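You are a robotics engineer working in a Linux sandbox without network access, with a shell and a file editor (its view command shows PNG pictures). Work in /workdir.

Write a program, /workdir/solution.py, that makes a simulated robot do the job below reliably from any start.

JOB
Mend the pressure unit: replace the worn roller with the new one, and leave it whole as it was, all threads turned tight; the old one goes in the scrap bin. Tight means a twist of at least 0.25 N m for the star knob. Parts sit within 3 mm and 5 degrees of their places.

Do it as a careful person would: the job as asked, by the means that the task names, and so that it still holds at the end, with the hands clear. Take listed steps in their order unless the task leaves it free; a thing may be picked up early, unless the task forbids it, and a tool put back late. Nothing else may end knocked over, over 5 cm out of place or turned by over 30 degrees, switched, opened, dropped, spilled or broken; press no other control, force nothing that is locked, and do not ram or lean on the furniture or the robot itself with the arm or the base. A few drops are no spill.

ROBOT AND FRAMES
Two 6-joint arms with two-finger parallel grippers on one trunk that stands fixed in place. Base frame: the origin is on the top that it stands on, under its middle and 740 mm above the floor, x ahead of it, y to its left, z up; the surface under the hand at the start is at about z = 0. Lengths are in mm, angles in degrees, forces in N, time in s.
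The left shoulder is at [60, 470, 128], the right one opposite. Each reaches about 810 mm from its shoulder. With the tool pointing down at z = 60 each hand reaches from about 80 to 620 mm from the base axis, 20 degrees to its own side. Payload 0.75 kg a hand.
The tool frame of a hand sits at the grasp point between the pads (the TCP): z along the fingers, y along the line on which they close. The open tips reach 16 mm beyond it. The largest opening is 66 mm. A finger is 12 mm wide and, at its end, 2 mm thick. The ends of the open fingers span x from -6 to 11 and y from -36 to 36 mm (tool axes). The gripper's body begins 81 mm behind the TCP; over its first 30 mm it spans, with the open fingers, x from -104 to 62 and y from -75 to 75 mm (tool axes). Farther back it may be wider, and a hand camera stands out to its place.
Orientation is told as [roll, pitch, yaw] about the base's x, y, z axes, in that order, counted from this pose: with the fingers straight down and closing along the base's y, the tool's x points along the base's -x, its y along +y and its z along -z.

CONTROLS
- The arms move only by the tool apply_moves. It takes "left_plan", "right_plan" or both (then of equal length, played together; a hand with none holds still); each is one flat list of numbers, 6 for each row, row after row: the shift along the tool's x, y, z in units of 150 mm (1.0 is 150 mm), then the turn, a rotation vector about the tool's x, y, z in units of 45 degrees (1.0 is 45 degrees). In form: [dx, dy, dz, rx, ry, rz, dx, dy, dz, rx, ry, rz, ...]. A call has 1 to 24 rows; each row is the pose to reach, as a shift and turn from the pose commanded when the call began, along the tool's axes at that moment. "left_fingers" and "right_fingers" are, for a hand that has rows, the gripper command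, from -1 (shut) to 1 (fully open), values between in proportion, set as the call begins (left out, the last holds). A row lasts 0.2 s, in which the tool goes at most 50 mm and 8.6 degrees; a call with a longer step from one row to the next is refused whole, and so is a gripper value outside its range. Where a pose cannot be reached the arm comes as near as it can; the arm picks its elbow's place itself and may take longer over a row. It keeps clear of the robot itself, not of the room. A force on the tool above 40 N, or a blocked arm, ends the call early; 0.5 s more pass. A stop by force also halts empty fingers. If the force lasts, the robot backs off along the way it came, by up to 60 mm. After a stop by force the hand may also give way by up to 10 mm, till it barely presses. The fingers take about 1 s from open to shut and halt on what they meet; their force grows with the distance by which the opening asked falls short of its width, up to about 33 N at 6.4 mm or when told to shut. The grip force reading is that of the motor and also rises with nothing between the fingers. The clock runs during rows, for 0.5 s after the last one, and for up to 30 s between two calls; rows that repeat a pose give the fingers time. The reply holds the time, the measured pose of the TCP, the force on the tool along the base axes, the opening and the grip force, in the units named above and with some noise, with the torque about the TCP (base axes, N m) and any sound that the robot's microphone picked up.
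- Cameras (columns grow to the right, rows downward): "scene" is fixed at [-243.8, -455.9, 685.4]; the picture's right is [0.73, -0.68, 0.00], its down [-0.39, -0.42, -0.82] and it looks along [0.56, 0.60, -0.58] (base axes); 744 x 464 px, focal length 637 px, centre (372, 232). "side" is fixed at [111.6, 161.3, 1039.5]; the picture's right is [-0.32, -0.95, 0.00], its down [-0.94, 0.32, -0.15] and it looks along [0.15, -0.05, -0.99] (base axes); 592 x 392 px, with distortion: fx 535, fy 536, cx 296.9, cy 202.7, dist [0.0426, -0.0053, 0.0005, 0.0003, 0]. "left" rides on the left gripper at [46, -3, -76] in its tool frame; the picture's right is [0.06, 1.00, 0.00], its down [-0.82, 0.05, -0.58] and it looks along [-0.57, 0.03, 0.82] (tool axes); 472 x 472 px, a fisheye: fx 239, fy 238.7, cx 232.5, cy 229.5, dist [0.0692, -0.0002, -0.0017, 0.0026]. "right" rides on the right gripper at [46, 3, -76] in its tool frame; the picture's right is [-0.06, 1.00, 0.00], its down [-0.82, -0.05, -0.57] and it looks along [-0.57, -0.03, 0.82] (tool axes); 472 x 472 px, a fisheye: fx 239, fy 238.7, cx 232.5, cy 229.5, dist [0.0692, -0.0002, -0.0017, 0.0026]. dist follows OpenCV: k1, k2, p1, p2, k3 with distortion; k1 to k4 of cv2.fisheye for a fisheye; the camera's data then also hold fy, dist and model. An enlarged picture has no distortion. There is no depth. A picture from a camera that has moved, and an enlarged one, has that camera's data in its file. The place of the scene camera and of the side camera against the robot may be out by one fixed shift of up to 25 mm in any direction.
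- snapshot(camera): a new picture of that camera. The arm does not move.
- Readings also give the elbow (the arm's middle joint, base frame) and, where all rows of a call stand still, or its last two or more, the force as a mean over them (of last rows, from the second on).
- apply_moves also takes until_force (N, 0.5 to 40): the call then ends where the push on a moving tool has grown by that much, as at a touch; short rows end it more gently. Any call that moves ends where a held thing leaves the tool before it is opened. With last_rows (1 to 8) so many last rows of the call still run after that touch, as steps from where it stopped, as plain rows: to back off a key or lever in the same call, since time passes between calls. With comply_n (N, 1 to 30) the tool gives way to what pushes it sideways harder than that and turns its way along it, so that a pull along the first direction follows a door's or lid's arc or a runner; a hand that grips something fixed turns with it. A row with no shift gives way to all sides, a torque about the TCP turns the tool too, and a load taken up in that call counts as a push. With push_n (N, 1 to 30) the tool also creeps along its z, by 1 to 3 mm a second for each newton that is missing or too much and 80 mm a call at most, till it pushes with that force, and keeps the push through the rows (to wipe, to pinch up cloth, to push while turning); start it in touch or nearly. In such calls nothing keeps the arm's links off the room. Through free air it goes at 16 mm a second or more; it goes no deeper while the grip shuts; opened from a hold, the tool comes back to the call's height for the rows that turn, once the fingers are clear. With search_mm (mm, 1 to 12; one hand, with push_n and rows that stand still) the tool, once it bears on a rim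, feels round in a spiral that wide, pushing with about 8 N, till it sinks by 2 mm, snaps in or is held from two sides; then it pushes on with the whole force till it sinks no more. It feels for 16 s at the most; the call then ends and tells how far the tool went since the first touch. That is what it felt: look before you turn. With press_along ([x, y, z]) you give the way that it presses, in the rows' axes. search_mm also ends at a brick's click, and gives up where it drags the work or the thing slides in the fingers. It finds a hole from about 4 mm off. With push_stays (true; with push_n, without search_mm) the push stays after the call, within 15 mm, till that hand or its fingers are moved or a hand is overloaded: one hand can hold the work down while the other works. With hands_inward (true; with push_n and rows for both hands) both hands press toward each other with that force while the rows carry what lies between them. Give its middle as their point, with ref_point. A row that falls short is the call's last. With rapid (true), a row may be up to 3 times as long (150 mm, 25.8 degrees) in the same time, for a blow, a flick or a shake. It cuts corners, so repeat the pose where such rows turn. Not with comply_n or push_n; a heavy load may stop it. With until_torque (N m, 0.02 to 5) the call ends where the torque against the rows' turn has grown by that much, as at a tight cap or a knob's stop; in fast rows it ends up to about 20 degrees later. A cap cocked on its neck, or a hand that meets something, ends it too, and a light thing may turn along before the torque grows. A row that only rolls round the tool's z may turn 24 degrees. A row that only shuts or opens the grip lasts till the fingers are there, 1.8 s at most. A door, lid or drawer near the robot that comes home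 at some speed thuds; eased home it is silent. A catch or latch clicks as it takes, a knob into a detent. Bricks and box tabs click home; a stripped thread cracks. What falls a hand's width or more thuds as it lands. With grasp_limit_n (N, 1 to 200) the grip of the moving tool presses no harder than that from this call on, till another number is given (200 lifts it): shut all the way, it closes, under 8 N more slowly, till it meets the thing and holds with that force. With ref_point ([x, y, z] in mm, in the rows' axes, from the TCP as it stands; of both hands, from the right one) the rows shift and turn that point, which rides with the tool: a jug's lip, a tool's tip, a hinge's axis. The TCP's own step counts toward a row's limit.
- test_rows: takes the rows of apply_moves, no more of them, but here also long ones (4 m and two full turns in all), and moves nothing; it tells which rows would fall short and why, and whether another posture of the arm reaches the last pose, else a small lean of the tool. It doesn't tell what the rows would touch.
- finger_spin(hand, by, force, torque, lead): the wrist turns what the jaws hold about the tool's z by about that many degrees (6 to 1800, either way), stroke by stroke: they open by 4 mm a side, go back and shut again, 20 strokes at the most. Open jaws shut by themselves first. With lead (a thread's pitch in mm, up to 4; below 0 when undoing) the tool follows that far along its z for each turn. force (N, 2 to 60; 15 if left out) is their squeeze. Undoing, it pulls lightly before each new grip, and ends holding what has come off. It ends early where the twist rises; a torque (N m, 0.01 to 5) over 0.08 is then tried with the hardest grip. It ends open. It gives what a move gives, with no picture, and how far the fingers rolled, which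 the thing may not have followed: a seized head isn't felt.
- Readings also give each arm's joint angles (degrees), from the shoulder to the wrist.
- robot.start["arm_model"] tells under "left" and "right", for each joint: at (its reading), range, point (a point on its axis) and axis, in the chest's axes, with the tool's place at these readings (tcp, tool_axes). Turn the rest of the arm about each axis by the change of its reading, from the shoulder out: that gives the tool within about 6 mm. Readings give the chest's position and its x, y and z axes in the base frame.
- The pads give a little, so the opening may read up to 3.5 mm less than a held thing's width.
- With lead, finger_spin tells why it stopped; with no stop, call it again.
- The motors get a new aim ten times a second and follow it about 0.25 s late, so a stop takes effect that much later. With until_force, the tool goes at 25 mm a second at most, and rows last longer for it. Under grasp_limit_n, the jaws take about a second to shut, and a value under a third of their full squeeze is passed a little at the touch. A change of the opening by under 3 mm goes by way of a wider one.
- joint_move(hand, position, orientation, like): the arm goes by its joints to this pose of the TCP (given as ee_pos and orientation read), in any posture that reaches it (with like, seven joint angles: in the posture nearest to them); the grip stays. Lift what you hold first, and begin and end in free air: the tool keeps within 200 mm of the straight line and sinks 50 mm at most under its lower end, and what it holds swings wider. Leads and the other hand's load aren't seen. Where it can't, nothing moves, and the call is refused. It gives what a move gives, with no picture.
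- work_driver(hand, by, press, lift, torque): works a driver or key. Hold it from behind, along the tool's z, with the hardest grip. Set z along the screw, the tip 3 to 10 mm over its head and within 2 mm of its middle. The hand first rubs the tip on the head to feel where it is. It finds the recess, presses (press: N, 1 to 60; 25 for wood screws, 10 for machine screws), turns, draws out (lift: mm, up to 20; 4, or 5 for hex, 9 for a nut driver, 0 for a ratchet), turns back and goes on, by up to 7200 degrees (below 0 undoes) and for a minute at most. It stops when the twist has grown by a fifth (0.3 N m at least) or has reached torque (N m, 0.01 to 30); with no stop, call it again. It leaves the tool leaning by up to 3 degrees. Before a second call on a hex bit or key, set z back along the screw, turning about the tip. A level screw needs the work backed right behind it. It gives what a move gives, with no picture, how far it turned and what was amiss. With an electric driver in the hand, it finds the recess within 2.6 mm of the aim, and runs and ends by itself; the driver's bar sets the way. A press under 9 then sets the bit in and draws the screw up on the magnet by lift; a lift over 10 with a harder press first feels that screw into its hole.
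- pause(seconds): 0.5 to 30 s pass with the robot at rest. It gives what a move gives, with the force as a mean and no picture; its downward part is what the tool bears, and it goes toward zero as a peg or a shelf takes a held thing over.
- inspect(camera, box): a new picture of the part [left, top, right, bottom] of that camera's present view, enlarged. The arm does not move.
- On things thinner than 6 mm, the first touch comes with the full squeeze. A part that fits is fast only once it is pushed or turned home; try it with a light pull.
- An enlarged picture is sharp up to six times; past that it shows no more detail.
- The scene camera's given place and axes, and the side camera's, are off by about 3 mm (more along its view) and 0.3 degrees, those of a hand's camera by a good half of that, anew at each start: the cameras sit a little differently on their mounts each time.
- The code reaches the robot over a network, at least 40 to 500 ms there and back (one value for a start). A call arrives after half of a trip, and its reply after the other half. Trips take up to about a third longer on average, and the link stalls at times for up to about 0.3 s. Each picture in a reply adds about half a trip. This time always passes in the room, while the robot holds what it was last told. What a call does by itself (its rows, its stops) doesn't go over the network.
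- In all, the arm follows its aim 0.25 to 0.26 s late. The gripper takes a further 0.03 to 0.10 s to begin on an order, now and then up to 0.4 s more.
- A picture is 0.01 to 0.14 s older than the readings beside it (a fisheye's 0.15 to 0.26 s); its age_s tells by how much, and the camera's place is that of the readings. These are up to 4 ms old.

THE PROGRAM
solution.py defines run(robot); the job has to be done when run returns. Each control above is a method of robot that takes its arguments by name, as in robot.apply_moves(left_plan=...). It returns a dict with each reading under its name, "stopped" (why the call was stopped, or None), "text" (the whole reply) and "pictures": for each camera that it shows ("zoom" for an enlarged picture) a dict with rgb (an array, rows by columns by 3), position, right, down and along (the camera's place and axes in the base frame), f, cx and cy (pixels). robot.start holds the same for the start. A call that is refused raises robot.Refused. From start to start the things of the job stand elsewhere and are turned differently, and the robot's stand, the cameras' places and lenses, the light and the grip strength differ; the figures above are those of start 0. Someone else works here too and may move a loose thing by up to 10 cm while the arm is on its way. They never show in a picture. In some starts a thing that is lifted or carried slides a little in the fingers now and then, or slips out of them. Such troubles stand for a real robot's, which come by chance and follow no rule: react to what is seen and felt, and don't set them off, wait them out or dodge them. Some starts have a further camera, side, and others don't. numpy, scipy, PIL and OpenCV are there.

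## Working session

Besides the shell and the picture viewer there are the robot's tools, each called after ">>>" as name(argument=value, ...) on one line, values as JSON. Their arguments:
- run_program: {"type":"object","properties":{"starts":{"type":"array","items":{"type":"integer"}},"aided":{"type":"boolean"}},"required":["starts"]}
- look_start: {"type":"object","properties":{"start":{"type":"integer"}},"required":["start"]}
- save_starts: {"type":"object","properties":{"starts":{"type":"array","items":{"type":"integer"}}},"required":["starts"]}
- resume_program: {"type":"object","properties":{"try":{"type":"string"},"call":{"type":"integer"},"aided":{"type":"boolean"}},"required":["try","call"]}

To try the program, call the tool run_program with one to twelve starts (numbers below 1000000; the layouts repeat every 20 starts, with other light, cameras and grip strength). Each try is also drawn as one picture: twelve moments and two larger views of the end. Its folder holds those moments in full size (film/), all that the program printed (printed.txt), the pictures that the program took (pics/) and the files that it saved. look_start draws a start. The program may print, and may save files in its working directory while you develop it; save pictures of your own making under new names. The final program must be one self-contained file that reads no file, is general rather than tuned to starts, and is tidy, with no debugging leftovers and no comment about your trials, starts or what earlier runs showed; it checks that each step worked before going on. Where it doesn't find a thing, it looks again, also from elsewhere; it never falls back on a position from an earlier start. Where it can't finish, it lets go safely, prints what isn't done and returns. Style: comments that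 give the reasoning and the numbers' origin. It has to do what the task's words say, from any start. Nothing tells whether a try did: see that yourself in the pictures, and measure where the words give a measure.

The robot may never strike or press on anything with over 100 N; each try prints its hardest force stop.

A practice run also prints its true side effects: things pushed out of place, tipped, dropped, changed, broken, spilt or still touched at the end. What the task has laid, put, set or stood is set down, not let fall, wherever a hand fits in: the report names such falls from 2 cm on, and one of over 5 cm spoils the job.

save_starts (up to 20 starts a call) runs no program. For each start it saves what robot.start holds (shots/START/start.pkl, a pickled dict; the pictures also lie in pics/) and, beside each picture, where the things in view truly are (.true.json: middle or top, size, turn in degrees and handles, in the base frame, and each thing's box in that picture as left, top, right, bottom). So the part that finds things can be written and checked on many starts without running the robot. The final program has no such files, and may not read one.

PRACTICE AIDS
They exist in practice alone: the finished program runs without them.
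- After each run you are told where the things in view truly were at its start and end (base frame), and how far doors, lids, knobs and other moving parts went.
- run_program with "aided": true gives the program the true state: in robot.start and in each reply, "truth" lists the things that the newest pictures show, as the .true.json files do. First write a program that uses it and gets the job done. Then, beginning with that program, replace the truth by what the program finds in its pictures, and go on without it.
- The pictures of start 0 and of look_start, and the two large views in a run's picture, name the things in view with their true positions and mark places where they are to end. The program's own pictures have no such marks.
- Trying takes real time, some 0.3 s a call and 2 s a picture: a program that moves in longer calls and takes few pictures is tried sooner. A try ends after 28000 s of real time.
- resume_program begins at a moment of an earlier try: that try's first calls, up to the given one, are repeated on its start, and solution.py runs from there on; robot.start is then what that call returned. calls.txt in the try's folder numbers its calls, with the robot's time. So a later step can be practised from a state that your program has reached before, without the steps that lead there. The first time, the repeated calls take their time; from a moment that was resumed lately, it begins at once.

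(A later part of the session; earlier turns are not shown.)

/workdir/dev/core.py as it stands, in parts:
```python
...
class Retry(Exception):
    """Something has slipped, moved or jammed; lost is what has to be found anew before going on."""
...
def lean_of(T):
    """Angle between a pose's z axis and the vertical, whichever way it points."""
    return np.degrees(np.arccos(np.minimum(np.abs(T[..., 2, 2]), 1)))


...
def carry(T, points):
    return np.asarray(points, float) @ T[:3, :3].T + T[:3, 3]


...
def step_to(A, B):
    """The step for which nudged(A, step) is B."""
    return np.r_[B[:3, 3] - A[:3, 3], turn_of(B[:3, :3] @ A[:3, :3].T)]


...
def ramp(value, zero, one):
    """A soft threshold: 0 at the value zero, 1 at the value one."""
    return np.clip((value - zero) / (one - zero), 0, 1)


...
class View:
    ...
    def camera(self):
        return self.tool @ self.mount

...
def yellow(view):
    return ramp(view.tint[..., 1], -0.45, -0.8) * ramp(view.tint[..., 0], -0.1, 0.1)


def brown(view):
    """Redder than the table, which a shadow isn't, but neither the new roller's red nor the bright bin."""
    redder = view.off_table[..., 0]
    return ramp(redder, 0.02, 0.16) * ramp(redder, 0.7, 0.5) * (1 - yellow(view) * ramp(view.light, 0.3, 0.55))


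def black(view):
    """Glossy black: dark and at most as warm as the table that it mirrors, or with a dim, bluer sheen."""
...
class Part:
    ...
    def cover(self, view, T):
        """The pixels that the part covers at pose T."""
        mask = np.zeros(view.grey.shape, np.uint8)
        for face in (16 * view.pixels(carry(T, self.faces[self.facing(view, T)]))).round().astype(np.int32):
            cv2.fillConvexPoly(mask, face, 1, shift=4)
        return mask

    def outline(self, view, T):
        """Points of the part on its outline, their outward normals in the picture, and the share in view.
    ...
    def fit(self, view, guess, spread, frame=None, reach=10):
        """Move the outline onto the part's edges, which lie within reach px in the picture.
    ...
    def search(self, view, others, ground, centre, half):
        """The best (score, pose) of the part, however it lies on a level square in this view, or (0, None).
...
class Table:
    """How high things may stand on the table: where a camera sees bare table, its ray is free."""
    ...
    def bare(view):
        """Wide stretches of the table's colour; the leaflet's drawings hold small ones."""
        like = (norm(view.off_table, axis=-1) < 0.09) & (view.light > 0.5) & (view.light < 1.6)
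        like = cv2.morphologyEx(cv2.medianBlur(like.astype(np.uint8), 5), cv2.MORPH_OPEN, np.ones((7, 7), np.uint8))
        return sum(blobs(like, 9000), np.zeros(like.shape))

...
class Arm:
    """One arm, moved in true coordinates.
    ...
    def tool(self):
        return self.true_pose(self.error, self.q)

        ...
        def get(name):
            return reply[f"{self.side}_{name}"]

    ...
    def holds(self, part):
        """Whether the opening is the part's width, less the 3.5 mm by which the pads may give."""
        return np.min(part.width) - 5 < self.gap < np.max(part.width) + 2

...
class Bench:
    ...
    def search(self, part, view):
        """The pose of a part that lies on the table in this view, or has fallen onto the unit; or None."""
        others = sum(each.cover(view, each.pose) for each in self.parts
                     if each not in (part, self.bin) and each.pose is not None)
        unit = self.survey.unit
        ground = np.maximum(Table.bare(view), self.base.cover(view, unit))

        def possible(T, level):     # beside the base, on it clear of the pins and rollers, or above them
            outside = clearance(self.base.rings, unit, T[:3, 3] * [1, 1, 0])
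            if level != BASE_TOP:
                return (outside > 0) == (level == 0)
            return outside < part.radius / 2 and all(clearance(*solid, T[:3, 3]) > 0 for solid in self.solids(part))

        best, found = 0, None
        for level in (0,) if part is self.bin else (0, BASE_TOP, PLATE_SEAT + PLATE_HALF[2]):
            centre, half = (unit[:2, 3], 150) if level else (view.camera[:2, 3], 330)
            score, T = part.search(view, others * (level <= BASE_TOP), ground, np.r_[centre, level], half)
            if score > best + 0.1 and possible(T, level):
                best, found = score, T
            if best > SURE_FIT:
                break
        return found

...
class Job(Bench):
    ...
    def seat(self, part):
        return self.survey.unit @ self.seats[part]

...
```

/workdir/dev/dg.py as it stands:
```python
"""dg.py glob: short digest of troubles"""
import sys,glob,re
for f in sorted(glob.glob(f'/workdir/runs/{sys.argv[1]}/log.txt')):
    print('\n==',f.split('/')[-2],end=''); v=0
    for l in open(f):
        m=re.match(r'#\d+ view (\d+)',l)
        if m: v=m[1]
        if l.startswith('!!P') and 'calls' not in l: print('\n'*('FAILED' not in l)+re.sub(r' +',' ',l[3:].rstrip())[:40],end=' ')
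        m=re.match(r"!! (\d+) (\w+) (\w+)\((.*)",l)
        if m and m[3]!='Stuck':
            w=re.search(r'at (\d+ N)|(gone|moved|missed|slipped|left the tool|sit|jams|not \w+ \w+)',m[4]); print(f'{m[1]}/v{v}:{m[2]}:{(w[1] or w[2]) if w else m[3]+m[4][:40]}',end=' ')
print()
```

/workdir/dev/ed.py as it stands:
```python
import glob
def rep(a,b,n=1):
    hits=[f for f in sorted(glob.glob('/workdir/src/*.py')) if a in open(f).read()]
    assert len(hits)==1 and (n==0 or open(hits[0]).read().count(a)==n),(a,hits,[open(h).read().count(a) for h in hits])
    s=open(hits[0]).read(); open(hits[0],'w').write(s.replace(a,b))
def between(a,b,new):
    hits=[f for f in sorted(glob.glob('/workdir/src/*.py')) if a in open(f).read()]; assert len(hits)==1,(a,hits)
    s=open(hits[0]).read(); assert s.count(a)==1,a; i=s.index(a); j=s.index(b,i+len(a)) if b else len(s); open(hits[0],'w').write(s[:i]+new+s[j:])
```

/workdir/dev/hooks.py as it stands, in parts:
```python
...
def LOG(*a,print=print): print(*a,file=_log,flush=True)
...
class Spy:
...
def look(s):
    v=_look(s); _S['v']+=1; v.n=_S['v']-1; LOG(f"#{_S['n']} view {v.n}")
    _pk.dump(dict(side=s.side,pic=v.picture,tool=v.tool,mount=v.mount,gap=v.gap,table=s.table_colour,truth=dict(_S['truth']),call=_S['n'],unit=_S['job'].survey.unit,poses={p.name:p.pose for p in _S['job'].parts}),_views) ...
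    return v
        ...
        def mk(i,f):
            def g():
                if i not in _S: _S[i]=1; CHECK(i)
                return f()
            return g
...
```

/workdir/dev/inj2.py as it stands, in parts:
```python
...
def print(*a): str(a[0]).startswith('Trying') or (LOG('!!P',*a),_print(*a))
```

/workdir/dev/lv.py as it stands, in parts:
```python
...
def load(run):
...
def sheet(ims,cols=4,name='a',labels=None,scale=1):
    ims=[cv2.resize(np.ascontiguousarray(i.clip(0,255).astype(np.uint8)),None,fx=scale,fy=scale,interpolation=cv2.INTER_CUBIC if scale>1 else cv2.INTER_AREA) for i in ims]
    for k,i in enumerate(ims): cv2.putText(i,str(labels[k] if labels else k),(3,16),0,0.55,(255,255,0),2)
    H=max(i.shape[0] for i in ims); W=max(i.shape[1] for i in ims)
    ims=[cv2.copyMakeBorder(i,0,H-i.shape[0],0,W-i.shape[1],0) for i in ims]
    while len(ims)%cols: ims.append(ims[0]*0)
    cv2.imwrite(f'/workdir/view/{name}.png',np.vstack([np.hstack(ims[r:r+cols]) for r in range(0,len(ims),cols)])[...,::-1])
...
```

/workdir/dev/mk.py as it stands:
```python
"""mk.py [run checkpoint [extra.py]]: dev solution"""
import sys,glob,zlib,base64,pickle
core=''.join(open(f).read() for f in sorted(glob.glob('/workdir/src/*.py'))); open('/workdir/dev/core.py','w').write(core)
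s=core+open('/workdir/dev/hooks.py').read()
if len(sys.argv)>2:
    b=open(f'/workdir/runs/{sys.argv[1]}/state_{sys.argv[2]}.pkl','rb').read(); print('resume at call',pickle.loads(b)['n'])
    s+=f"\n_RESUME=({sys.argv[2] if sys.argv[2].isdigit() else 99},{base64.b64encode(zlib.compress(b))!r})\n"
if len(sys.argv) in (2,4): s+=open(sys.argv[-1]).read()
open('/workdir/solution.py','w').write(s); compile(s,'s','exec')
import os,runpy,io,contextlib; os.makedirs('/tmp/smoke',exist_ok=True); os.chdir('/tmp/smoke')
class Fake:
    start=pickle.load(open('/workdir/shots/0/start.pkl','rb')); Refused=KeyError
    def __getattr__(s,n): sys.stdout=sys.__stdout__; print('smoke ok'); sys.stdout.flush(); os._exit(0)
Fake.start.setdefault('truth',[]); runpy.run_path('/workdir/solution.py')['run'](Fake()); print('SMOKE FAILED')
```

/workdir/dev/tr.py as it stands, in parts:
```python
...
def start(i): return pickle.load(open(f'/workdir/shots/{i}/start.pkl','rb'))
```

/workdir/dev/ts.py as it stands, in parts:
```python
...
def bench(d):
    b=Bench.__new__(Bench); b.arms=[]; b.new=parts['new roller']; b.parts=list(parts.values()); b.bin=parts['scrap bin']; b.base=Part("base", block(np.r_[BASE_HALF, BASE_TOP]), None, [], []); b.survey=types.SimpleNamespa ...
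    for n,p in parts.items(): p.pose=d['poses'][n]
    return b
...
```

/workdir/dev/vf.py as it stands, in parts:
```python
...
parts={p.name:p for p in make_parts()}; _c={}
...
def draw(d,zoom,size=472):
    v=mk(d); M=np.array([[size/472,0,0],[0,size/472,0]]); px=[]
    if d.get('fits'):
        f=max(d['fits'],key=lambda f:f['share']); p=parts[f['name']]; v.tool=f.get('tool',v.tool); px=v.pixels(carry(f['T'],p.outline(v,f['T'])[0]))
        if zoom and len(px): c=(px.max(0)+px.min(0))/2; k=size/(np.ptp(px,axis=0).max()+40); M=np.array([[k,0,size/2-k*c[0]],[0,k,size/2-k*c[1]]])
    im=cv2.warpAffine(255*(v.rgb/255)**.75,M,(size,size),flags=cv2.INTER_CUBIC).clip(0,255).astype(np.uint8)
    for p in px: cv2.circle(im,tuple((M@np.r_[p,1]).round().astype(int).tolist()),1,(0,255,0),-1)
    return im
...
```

View /workdir/view/a.png

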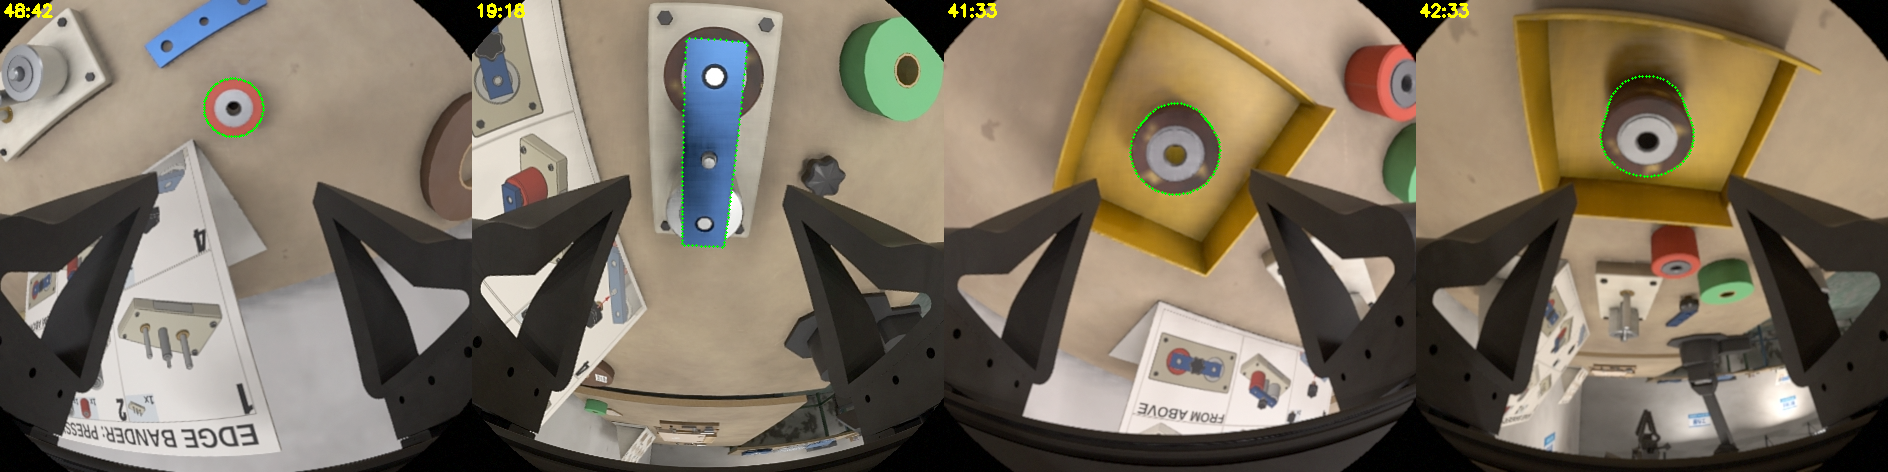

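```bash
cd /workdir/dev; cat > /tmp/p1.py <<'E'
from ed import *
rep('''        ground = np.maximum(Table.bare(view), self.base.cover(view, unit))
''','''        ground = np.max([Table.bare(view), self.base.cover(view, unit), yellow(view)], 0)      # table, base and bin
''')
E
python3 - < /tmp/p1.py; cd ..; python3 dev/mk.py; cat src/*.py | awk 'length>120'; cd dev; time timeout 570 python3 ts.py '020*' 1 worn
```

```text
smoke ok
('worn roller', 'miss') 23 020/19:4 020/19:7 020/19:8 020/19:18 020/19:22 020/19:26 020/19:32 020/40:3 020/40:4 020/40:32
('worn roller', 'ok') 28 
real	0m23.919s
user	0m42.745s
sys	0m0.490s
```

```bash
cd /workdir; cat > dev/x3.py <<'E'
from ts import *
ims=[]; lab=[]
for r in sorted(glob.glob('/workdir/runs/020*'))+sorted(glob.glob('/workdir/runs/036*')):
    run=r.split('/')[-1]
    for i,d in enumerate(get(run)):
        P=d['poses']
        if d['gap']>60 and P['scrap bin'] is not None and P['worn roller'] is not None and norm(P['worn roller'][:2,3]-P['scrap bin'][:2,3])<30:
            v=mk(d); p=parts['worn roller']
            if p.outline(v,P['worn roller'])[2]>.9 and norm(P['worn roller'][:2,3]-v.camera[:2,3])<150:
                F=bench(d).search(p,v); print(run[-2:]+':'+str(i),None if F is None else (round(norm(F[:3,3]-P['worn roller'][:3,3])),round(lean_of(F))),end='; ')
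                if F is None and len(ims)<8: ims+= [draw(d,False,350),cv2.resize((np.dstack([brown(v)]*3)*255).astype(np.uint8),(350,350))]; lab+=[run[-2:]+':'+str(i),'']
sheet(ims,4,'a',lab)
E
python3 dev/x3.py
```

```text
19:32 None; 40:32 None; 41:33 None; 42:33 None; 43:32 (1, 0); 44:33 None; 45:32 None; 46:37 None; 47:32 None; 48:33 None; 49:32 None; 50:32 None; 55:33 None; 56:32 None; 57:33 None; 58:32 (1, 0); 58:33 (5, 0); 58:34 None; 59:39 None; 60:35 (1, 1); 61:34 None; 62:34 None; 63:32 None; 64:33 None; 65:33 None; 66:33 None; 
```

View /workdir/view/a.png

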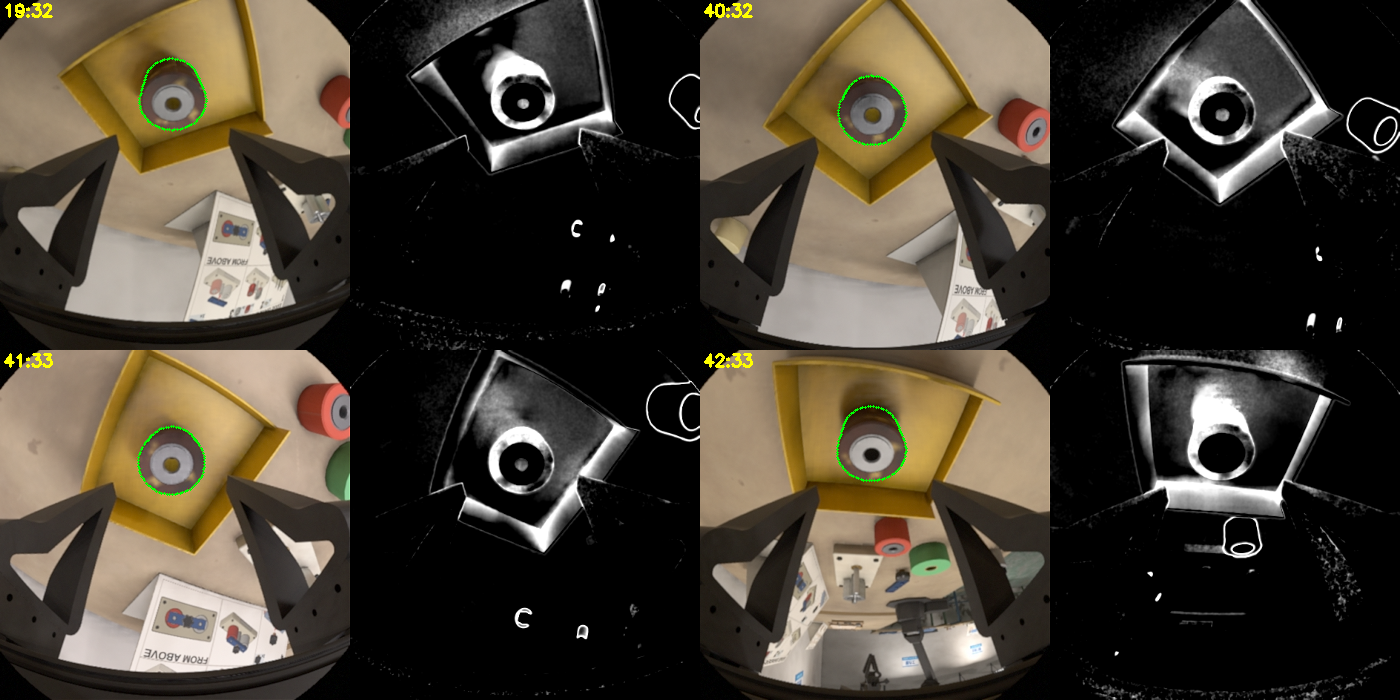

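```bash
cd /workdir; cat > dev/x4.py <<'E'
from ts import *
np.set_printoptions(precision=2,floatmode='fixed')
for r in sorted(glob.glob('/workdir/runs/020*'))[::2]+sorted(glob.glob('/workdir/runs/036*'))[::2]:
    run=r.split('/')[-1]
    for i,d in enumerate(get(run)):
        P=d['poses']
        if d['gap']>60 and P['scrap bin'] is not None and P['worn roller'] is not None and norm(P['worn roller'][:2,3]-P['scrap bin'][:2,3])<30:
            v=mk(d); p=parts['worn roller']
            if p.outline(v,P['worn roller'])[2]>.9 and norm(P['worn roller'][:2,3]-v.camera[:2,3])<150:
                c=p.cover(v,P['worn roller']); b=parts['scrap bin'].cover(v,P['scrap bin']); k=np.ones((9,9)); m=(brown(v)>.5)&(v.clear>0)
                A=m&(cv2.erode(c,k)>0); B=m&(cv2.erode(b,k)>0)&(cv2.dilate(c,k)==0)
                print(run[-2:],np.percentile(v.tint[A][:,1],[2,10,30,50,90]),np.percentile(v.tint[B][:,1],[10,50,90,98]) if B.any() else 0,B.sum()); break
E
python3 dev/x4.py
```

```text
19 [-1.27 -0.83 -0.45 -0.20 -0.11] [-1.84 -1.62 -1.12 -0.88] 4071
41 [-1.20 -0.26 -0.10 -0.08 -0.06] [-1.98 -1.56 -0.52 -0.49] 5732
43 [-0.49 -0.27 -0.09 -0.07 -0.05] [-1.87 -1.63 -1.19 -0.60] 2656
45 [-1.22 -0.57 -0.38 -0.20 -0.11] [-1.92 -1.58 -0.98 -0.74] 5903
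47 [-1.15 -0.26 -0.10 -0.05 -0.02] [-1.89 -1.43 -0.53 -0.49] 6503
49 [-1.38 -0.42 -0.14 -0.07 -0.04] [-1.88 -1.50 -0.54 -0.46] 8530
55 [-0.97 -0.82 -0.60 -0.41 -0.11] [-2.02 -1.82 -1.25 -0.97] 2903
57 [-1.23 -0.33 -0.18 -0.15 -0.13] [-1.50 -1.35 -1.09 -0.56] 2794
59 [-0.39 -0.31 -0.15 -0.13 -0.11] [-2.00 -1.72 -1.25 -1.05] 3364
61 [-0.35 -0.27 -0.14 -0.11 -0.09] [-1.89 -1.59 -0.55 -0.49] 4113
63 [-1.37 -0.37 -0.14 -0.08 -0.06] [-1.85 -1.48 -0.62 -0.50] 6538
65 [-0.29 -0.19 -0.06 -0.04 -0.01] [-1.64 -1.13 -0.50 -0.45] 6744
```

```bash
cd /workdir/dev; cat > /tmp/p1.py <<'E'
from ed import *
between('def brown(view):','def black(view):','''def brown(view):
    """Redder than the table, which a shadow isn't, but neither the new roller's red nor the bin, lit or shaded."""
    redder, yellower = view.off_table[..., 0], -view.tint[..., 1]
    in_bin = np.maximum(ramp(yellower, 0.3, 0.5) * ramp(view.light, 0.3, 0.55), ramp(yellower, 0.7, 1.1))
    return ramp(redder, 0.02, 0.16) * ramp(redder, 0.7, 0.5) * (1 - in_bin)


''')
E
python3 - < /tmp/p1.py; cd ..; python3 dev/mk.py; python3 dev/x3.py; cat > dev/x5.py <<'E'
from ts import *
np.set_printoptions(precision=2,floatmode='fixed')
R=[]
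for r in sorted(glob.glob('/workdir/runs/03[56]*')):
    run=r.split('/')[-1]
    for i,d in enumerate(load(run)):
        F=[f for f in d.get('fits',[]) if f['name']=='worn roller']
        if F:
            f=max(F,key=lambda f:f['share']); v=mk(d); v.tool=f.get('tool',v.tool); T,sh=parts['worn roller'].fit(v,f['guess'],*f['a'],**f['k'])
            R.append((f['share'],sh,norm(T[:3,3]-f['T'][:3,3])))
            if sh<.68 or sh<f['share']-.06: print(run[-2:],i,np.array(R[-1]),end='; ')
print(); print(np.percentile(R,[0,5,25,50,95,100],axis=0).T)
E
python3 dev/x5.py
```

```text
smoke ok
19:32 (4, 0); 40:32 (2, 1); 41:33 (2, 0); 42:33 (2, 1); 43:32 (1, 0); 44:33 (0, 0); 45:32 (1, 0); 46:37 (1, 0); 47:32 (1, 0); 48:33 (2, 0); 49:32 (1, 0); 50:32 (2, 1); 55:33 (3, 0); 56:32 (1, 0); 57:33 (2, 0); 58:32 (1, 0); 58:33 (5, 0); 58:34 None; 59:39 (3, 0); 60:35 (1, 1); 61:34 (1, 0); 62:34 (3, 0); 63:32 (1, 0); 64:33 (1, 0); 65:33 (1, 0); 66:33 (2, 0); 59 37 [0.98 0.90 0.07]; 59 38 [0.98 0.90 0.09]; 
[[0.65 0.80 0.92 0.97 1.00 1.00]
 [0.76 0.84 0.94 0.97 1.00 1.00]
 [0.00 0.00 0.01 0.02 0.48 0.80]]
```

```bash
cd /workdir; sed -n '80,200p' dev/hooks.py; cat > dev/inj4.py <<'E'
# practice: the fingers let go at random moments of the real job
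_send=Arm.send; _R={}
def send(s,aims,gap=None):
    rng=_R.setdefault('rng',np.random.default_rng(int(s.robot.start['pictures']['left']['rgb'].sum())+_SEED)); job=_S['job']; p=s.part
    if p and gap is None and rng.random()<(1+.2*len(aims))/_EVERY:
        T=s.tool@s.held; u=step_to(job.seat(p),T)
        if T[2,3]>p.rests[0][2,3]+12 and not (norm(u[:2])<5 and u[2]<job.depths[p]):
            k=rng.integers(len(aims))+1; _send(s,aims[:k]); T=s.tool@s.held; s.part=None
            _send(s,[s.aim]*3,min(s.gap+12,66)); _send(s,[s.aim]*2,0); s.part=p; s.look()
            c,yaw,tilt=_S['truth'][p.name]; U=inv(job.survey.unit)
            LOG('!!P',p.name.split()[-1 if p in(job.knob,job.plate) else 0],f'v{_S["v"]}',np.round(carry(U,T[:3,3])).astype(int),np.round(carry(U,c)).astype(int),round(tilt))
            if not s.holds(p): raise Retry(f"the {p.name} has slipped out")
            aims=aims[k-1:]
    return _send(s,aims,gap)
Arm.send=send; _EVERY=38; _SEED=0
_print=print
def print(*a): str(a[0]).startswith('Trying') or (LOG('!!P',*a),_print(*a))
E
sed -i 's/\[:40\],end/[:60],end/' dev/dg.py; python3 dev/mk.py dev/inj4.py
```

```text
_ji=Job.__init__
def ji(s,robot):
    _S['job']=s; _ji(s,robot)
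    if _RESUME: RESTORE(s,_RESUME[1])
Job.__init__=ji
_steps=Job.steps
def steps(s):
    out=[]
    for i,st in enumerate(_steps(s)):
        if _RESUME and i<_RESUME[0]: continue
        def mk(i,f):
            def g():
                if i not in _S: _S[i]=1; CHECK(i)
                return f()
            return g
        out.append(tuple(mk(i,x) if callable(x) else x for x in st) if isinstance(st,tuple) else mk(i,st))
    return out
Job.steps=steps
_run=run
def run(robot):
    try: _run(Spy(robot))
    except Exception: LOG('!! CRASH',_tb.format_exc()); print(_tb.format_exc()[-300:])
    CHECK('end'); print('calls',_S['n'],'t',_S['t'],'cpu',round(_time.process_time()))
smoke ok
```

>>> run_program(starts=[20,21,22,24,27,32,36,39], aided=true)

```text
start 20: the program ran to its end; ended at 1199 s after 660 calls; force stops 0; side effects: none; picture: runs/040_start20/film.png
truly, at the start (base frame, mm): steel roller middle [330.0, 195.0, 51.0], turned -90.0 degrees; new roller middle [259.0, -19.0, 23.0], turned -175.0 degrees; bridge plate middle [330.0, 150.0, 79.0], turned -90.0 degrees; star knob middle [330.0, 150.0, 96.0], turned -90.0 degrees; worn roller middle [330.0, 105.0, 51.0], turned -90.0 degrees; scrap bin top [337.0, -182.0, 4.0], turned -108.0 degrees; leaflet middle [543.0, 216.0, 133.0], turned -99.0 degrees; pressure unit base middle [330.0, 150.0, 46.0], turned -90.0 degrees; label roll middle [180.0, 70.0, 20.0], turned -90.0 degrees; scrap bin middle [337.0, -182.0, 25.0], turned -108.0 degrees
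truly, at the end (base frame, mm): steel roller middle [330.0, 195.0, 51.0], turned -90.0 degrees; new roller middle [330.0, 105.0, 51.0], turned -99.0 degrees; bridge plate middle [330.0, 150.0, 79.0], turned -90.0 degrees; star knob middle [330.0, 150.0, 96.0], turned 84.0 degrees; worn roller middle [339.0, -186.0, 27.0], turned -11.0 degrees; scrap bin top [337.0, -182.0, 4.0], turned -108.0 degrees; scrap bin middle [337.0, -182.0, 25.0], turned -108.0 degrees; pressure unit base middle [330.0, 150.0, 46.0], turned -90.0 degrees; leaflet middle [543.0, 216.0, 133.0], turned -99.0 degrees; label roll middle [180.0, 70.0, 20.0], turned -90.0 degrees
The unit is mended, and the worn roller is in the scrap bin.
calls 660 t 1198.4 cpu 63

start 21: the program ran to its end; ended at 769 s after 503 calls; force stops 0; side effects: none; picture: runs/040_start21/film.png
truly, at the start (base frame, mm): steel roller middle [280.0, 145.0, 51.0], turned -90.0 degrees; new roller middle [147.0, -86.0, 23.0], turned 19.0 degrees; bridge plate middle [280.0, 100.0, 79.0], turned -90.0 degrees; star knob middle [280.0, 100.0, 96.0], turned -90.0 degrees; worn roller middle [280.0, 55.0, 51.0], turned -90.0 degrees; scrap bin top [311.0, -146.0, 4.0], turned -71.0 degrees; scrap bin middle [311.0, -146.0, 25.0], turned -71.0 degrees; leaflet middle [494.0, 206.0, 133.0], turned -74.0 degrees; pressure unit base middle [280.0, 100.0, 46.0], turned -90.0 degrees; label roll middle [130.0, 20.0, 20.0], turned -90.0 degrees; glue slug middle [630.0, -380.0, 25.0], turned -90.0 degrees
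truly, at the end (base frame, mm): steel roller middle [280.0, 145.0, 51.0], turned -90.0 degrees; new roller middle [280.0, 55.0, 51.0], turned 152.0 degrees; bridge plate middle [280.0, 100.0, 79.0], turned -90.0 degrees; star knob middle [280.0, 100.0, 96.0], turned 147.0 degrees; worn roller middle [317.0, -160.0, 27.0], turned -156.0 degrees; scrap bin top [314.0, -162.0, 4.0], turned -74.0 degrees; scrap bin middle [314.0, -162.0, 25.0], turned -74.0 degrees; leaflet middle [494.0, 206.0, 133.0], turned -74.0 degrees; pressure unit base middle [280.0, 100.0, 46.0], turned -90.0 degrees; label roll middle [130.0, 20.0, 20.0], turned -90.0 degrees; glue slug middle [630.0, -380.0, 25.0], turned -90.0 degrees
The unit is mended, and the worn roller is in the scrap bin.
calls 503 t 769.2 cpu 28

start 22: the program ran to its end; ended at 665 s after 351 calls; force stops 5, the hardest at 40 N; side effects: none; picture: runs/040_start22/film.png
truly, at the start (base frame, mm): steel roller middle [330.0, 95.0, 51.0], turned -90.0 degrees; new roller middle [281.0, -114.0, 23.0], turned -132.0 degrees; bridge plate middle [330.0, 50.0, 79.0], turned -90.0 degrees; star knob middle [330.0, 50.0, 96.0], turned -90.0 degrees; worn roller middle [330.0, 5.0, 51.0], turned -90.0 degrees; scrap bin top [328.0, -267.0, 4.0], turned -91.0 degrees; pressure unit base middle [330.0, 50.0, 46.0], turned -90.0 degrees; leaflet middle [514.0, 165.0, 133.0], turned -90.0 degrees; scrap bin middle [328.0, -267.0, 25.0], turned -91.0 degrees; label roll middle [180.0, -30.0, 20.0], turned -90.0 degrees
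truly, at the end (base frame, mm): steel roller middle [330.0, 95.0, 51.0], turned -90.0 degrees; new roller middle [284.0, -83.0, 23.0], turned 168.0 degrees; bridge plate middle [327.0, 255.0, 5.0], turned -98.0 degrees; star knob middle [223.0, 105.0, 13.0], turned -139.0 degrees; worn roller middle [335.0, -270.0, 27.0], turned -94.0 degrees; scrap bin top [328.0, -269.0, 4.0], turned -90.0 degrees; label roll middle [180.0, -30.0, 20.0], turned -90.0 degrees; pressure unit base middle [330.0, 50.0, 46.0], turned -90.0 degrees; scrap bin middle [328.0, -269.0, 25.0], turned -90.0 degrees; leaflet middle [514.0, 165.0, 133.0], turned -90.0 degrees
Stopped: a move was stopped (stopped in row 5 (left hand): the force on the tool passed its limit at 40 N (the readings are from after the stop); the commanded pose is now the measured one). Not done: fitting the new roller, fitting the bridge plate, fitting and tightening the star knob.
calls 351 t 664.7 cpu 21

start 24: the program ran to its end; ended at 735 s after 502 calls; force stops 0; side effects: none; picture: runs/040_start24/film.png
truly, at the start (base frame, mm): steel roller middle [330.0, 195.0, 51.0], turned -90.0 degrees; new roller middle [436.0, -53.0, 23.0], turned 129.0 degrees; bridge plate middle [330.0, 150.0, 79.0], turned -90.0 degrees; star knob middle [330.0, 150.0, 96.0], turned -90.0 degrees; worn roller middle [330.0, 105.0, 51.0], turned -90.0 degrees; scrap bin top [222.0, -140.0, 4.0], turned -76.0 degrees; scrap bin middle [222.0, -140.0, 25.0], turned -76.0 degrees; pressure unit base middle [330.0, 150.0, 46.0], turned -90.0 degrees; label roll middle [180.0, 70.0, 20.0], turned -90.0 degrees; leaflet middle [603.0, 83.0, 133.0], turned -90.0 degrees
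truly, at the end (base frame, mm): steel roller middle [330.0, 195.0, 51.0], turned -90.0 degrees; new roller middle [330.0, 105.0, 51.0], turned 53.0 degrees; bridge plate middle [330.0, 150.0, 79.0], turned -90.0 degrees; star knob middle [330.0, 150.0, 96.0], turned 29.0 degrees; worn roller middle [224.0, -139.0, 27.0], turned 61.0 degrees; scrap bin top [223.0, -140.0, 4.0], turned -76.0 degrees; pressure unit base middle [330.0, 150.0, 46.0], turned -90.0 degrees; scrap bin middle [223.0, -140.0, 25.0], turned -76.0 degrees; label roll middle [180.0, 70.0, 20.0], turned -90.0 degrees
The unit is mended, and the worn roller is in the scrap bin.
calls 502 t 734.8 cpu 23

start 27: the program ran to its end; ended at 759 s after 462 calls; force stops 0; side effects: none; picture: runs/040_start27/film.png
truly, at the start (base frame, mm): steel roller middle [330.0, 195.0, 51.0], turned -90.0 degrees; new roller middle [326.0, -28.0, 23.0], turned 75.0 degrees; bridge plate middle [330.0, 150.0, 79.0], turned -90.0 degrees; star knob middle [330.0, 150.0, 96.0], turned -90.0 degrees; worn roller middle [330.0, 105.0, 51.0], turned -90.0 degrees; scrap bin top [391.0, -169.0, 4.0], turned -92.0 degrees; pressure unit base middle [330.0, 150.0, 46.0], turned -90.0 degrees; label roll middle [180.0, 70.0, 20.0], turned -90.0 degrees; scrap bin middle [391.0, -169.0, 25.0], turned -92.0 degrees; leaflet middle [623.0, 107.0, 133.0], turned -98.0 degrees
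truly, at the end (base frame, mm): steel roller middle [330.0, 195.0, 51.0], turned -90.0 degrees; new roller middle [261.0, 176.0, 41.0], turned -1.0 degrees; bridge plate middle [239.0, 203.0, 5.0], turned -72.0 degrees; star knob middle [186.0, 241.0, 15.0], turned 4.0 degrees; worn roller middle [392.0, -169.0, 27.0], turned -101.0 degrees; scrap bin top [391.0, -169.0, 4.0], turned -92.0 degrees; pressure unit base middle [330.0, 150.0, 46.0], turned -90.0 degrees; scrap bin middle [391.0, -169.0, 25.0], turned -92.0 degrees; label roll middle [179.0, 69.0, 20.0], turned -90.0 degrees
Stopped: the new roller is nowhere to be seen. Not done: fitting the new roller, fitting the bridge plate, fitting and tightening the star knob.
calls 462 t 759.0 cpu 48

start 32: the program ran to its end; ended at 902 s after 550 calls; force stops 0; side effects: none; picture: runs/040_start32/film.png
truly, at the start (base frame, mm): steel roller middle [280.0, 195.0, 51.0], turned -90.0 degrees; new roller middle [397.0, 79.0, 23.0], turned -179.0 degrees; bridge plate middle [280.0, 150.0, 79.0], turned -90.0 degrees; star knob middle [280.0, 150.0, 96.0], turned -90.0 degrees; worn roller middle [280.0, 105.0, 51.0], turned -90.0 degrees; scrap bin top [204.0, -181.0, 4.0], turned -52.0 degrees; pressure unit base middle [280.0, 150.0, 46.0], turned -90.0 degrees; scrap bin middle [204.0, -181.0, 25.0], turned -52.0 degrees; leaflet middle [554.0, 87.0, 133.0], turned -92.0 degrees; label roll middle [130.0, 70.0, 20.0], turned -90.0 degrees; glue slug middle [630.0, -330.0, 25.0], turned -90.0 degrees
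truly, at the end (base frame, mm): steel roller middle [280.0, 195.0, 51.0], turned -90.0 degrees; new roller middle [280.0, 105.0, 51.0], turned 47.0 degrees; bridge plate middle [280.0, 150.0, 79.0], turned -90.0 degrees; star knob middle [280.0, 150.0, 96.0], turned -150.0 degrees; worn roller middle [212.0, -181.0, 27.0], turned -155.0 degrees; scrap bin top [204.0, -180.0, 4.0], turned -52.0 degrees; scrap bin middle [204.0, -180.0, 25.0], turned -52.0 degrees; pressure unit base middle [280.0, 150.0, 46.0], turned -90.0 degrees; label roll middle [130.0, 70.0, 20.0], turned -90.0 degrees; leaflet middle [554.0, 87.0, 133.0], turned -92.0 degrees; glue slug middle [630.0, -330.0, 25.0], turned -90.0 degrees
The unit is mended, and the worn roller is in the scrap bin.
calls 550 t 902.2 cpu 39

start 36: the program ran to its end; ended at 1030 s after 589 calls; force stops 0; side effects: none; picture: runs/040_start36/film.png
truly, at the start (base frame, mm): steel roller middle [330.0, 195.0, 51.0], turned -90.0 degrees; new roller middle [454.0, -60.0, 23.0], turned -9.0 degrees; bridge plate middle [330.0, 150.0, 79.0], turned -90.0 degrees; star knob middle [330.0, 150.0, 96.0], turned -90.0 degrees; worn roller middle [330.0, 105.0, 51.0], turned -90.0 degrees; scrap bin top [393.0, -207.0, 4.0], turned -118.0 degrees; pressure unit base middle [330.0, 150.0, 46.0], turned -90.0 degrees; scrap bin middle [393.0, -207.0, 25.0], turned -118.0 degrees; label roll middle [180.0, 70.0, 20.0], turned -90.0 degrees; leaflet middle [609.0, 230.0, 133.0], turned -91.0 degrees
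truly, at the end (base frame, mm): steel roller middle [330.0, 195.0, 51.0], turned -90.0 degrees; new roller middle [330.0, 105.0, 51.0], turned -92.0 degrees; bridge plate middle [330.0, 150.0, 79.0], turned -90.0 degrees; star knob middle [330.0, 150.0, 96.0], turned -152.0 degrees; worn roller middle [393.0, -209.0, 27.0], turned -159.0 degrees; scrap bin top [393.0, -207.0, 4.0], turned -118.0 degrees; scrap bin middle [393.0, -207.0, 25.0], turned -118.0 degrees; pressure unit base middle [330.0, 150.0, 46.0], turned -90.0 degrees; label roll middle [180.0, 70.0, 20.0], turned -90.0 degrees; leaflet middle [609.0, 230.0, 133.0], turned -91.0 degrees
The unit is mended, and the worn roller is in the scrap bin.
calls 589 t 1029.3 cpu 49

start 39: the program ran to its end; ended at 883 s after 535 calls; force stops 0; side effects: none; picture: runs/040_start39/film.png
truly, at the start (base frame, mm): steel roller middle [330.0, 195.0, 51.0], turned -90.0 degrees; new roller middle [219.0, -49.0, 23.0], turned 146.0 degrees; bridge plate middle [330.0, 150.0, 79.0], turned -90.0 degrees; star knob middle [330.0, 150.0, 96.0], turned -90.0 degrees; worn roller middle [330.0, 105.0, 51.0], turned -90.0 degrees; scrap bin top [366.0, -204.0, 4.0], turned -115.0 degrees; pressure unit base middle [330.0, 150.0, 46.0], turned -90.0 degrees; scrap bin middle [366.0, -204.0, 25.0], turned -115.0 degrees; leaflet middle [530.0, 211.0, 133.0], turned -82.0 degrees; label roll middle [180.0, 70.0, 20.0], turned -90.0 degrees
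truly, at the end (base frame, mm): steel roller middle [330.0, 195.0, 51.0], turned -90.0 degrees; new roller middle [330.0, 105.0, 51.0], turned 171.0 degrees; bridge plate middle [330.0, 150.0, 79.0], turned -90.0 degrees; star knob middle [330.0, 150.0, 96.0], turned 147.0 degrees; worn roller middle [372.0, -207.0, 27.0], turned 160.0 degrees; scrap bin top [366.0, -204.0, 4.0], turned -115.0 degrees; scrap bin middle [366.0, -204.0, 25.0], turned -115.0 degrees; pressure unit base middle [330.0, 150.0, 46.0], turned -90.0 degrees; leaflet middle [530.0, 211.0, 133.0], turned -82.0 degrees; label roll middle [180.0, 70.0, 20.0], turned -90.0 degrees
The unit is mended, and the worn roller is in the scrap bin.
calls 535 t 882.7 cpu 41
```

```bash
cd /workdir; cp -r src bak/src_2300; python3 dev/dg.py '040*' | sed -E 's/[0-9]+\/v[0-9]+:[a-z_]+:slipped//' | grep -v 'The unit' | cut -c1-250
```

```text
== 040_start20
 worn v26 [ -49 -193 147] [ -51 -240 28] 90  244/v39:follow:moved 
 knob v65 [ -40 -106 91] [ -38 -107 13] 0  
 knob v71 [ 4 -2 123] [ -21 -319 13] 180  436/v79:follow:gone 
 knob v96 [ -7 -129 119] [ -6 -129 13] 0  
 knob v104 [ 0 0 104] [ 0 -1 103] 0 
== 040_start21
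 knob v17 [ 0 0 116] [ 3 -2 103] 0 
 worn v27 [ 60 -8 129] [167 6 23] 180  
 knob v62 [ 10 -5 117] [25 -2 97] 3  
 knob v70 [ 0 0 109] [ 2 -5 103] 0 
== 040_start22
 knob v18 [ -1 1 117] [ -1 -1 104] 0 
 new v40 [ 14 -203 152] [ 13 -203 23] 0  
 new v46 [ 54 -4 123] [214 13 28] 90  323/v52:look_past_load:40 N 327/v52:align:40 N 331/v52:align:40 N 
 Stopped: a move was stopped (stopped in row 5 (left hand):  
 new v54 [174 -3 64] [135 -44 23] 180  351/v53:withdraw:slipped 
== 040_start24
 plate v21 [ 0 0 108] [ 4 -3 79] 0  
== 040_start27
 knob v16 [ -1 -1 108] [ 1 -4 103] 0 
 knob v17 [ 0 -1 114] [ 1 -4 103] 0 
 plate v23 [-28 -1 111] [-51 -95 5] 0  
 new v48 [ 69 -15 124] [138 -51 23] 180  
 new v54 [135 -46 130] [136 -51 23] 180  
 new v60 [ 48 -1 124] [ 265 -148 28] 90  
 new v68 [ -13 -230 106] [ -12 -237 23] 180  
 new v73 [ 27 -124 128] [-26 -73 41] 21  
 Stopped: the new roller is nowhere to be seen. Not done: fi 
== 040_start32
 knob v19 [-27 -48 118] [ -66 -151 13] 0  
 new v39 [ 65 42 143] [63 43 50] 5  
 new v44 [ 69 -15 127] [123 -67 23] 180  
 new v51 [ 45 0 109] [43 4 51] 180  
 knob v64 [ -64 -155 117] [ -65 -150 13] 0  347/v65:follow:moved 
 knob v71 [ -78 -242 117] [-148 -162 15] 51  
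 knob v84 [ -1 0 104] [ -1 4 103] 0 
== 040_start 
 worn v26 [ 192 -110 49] [ 192 -114 23] 0 
 knob v57 [ -13 -106 118] [ -13 -109 13] 0  375/v59:follow:moved 
 knob v66 [ 3 -2 124] [ 32 -75 25] 89  
== 040_start39
 plate v22 [-250 -17 116] [-250 -24 5] 0  
 plate v48 [ 0 -1 93] [ 0 -7 79] 0  
 knob v54 [ 22 -14 123] [ -8 -134 13] 180  
 knob v71 [ -26 -162 118] [ -26 -164 13] 0  
```

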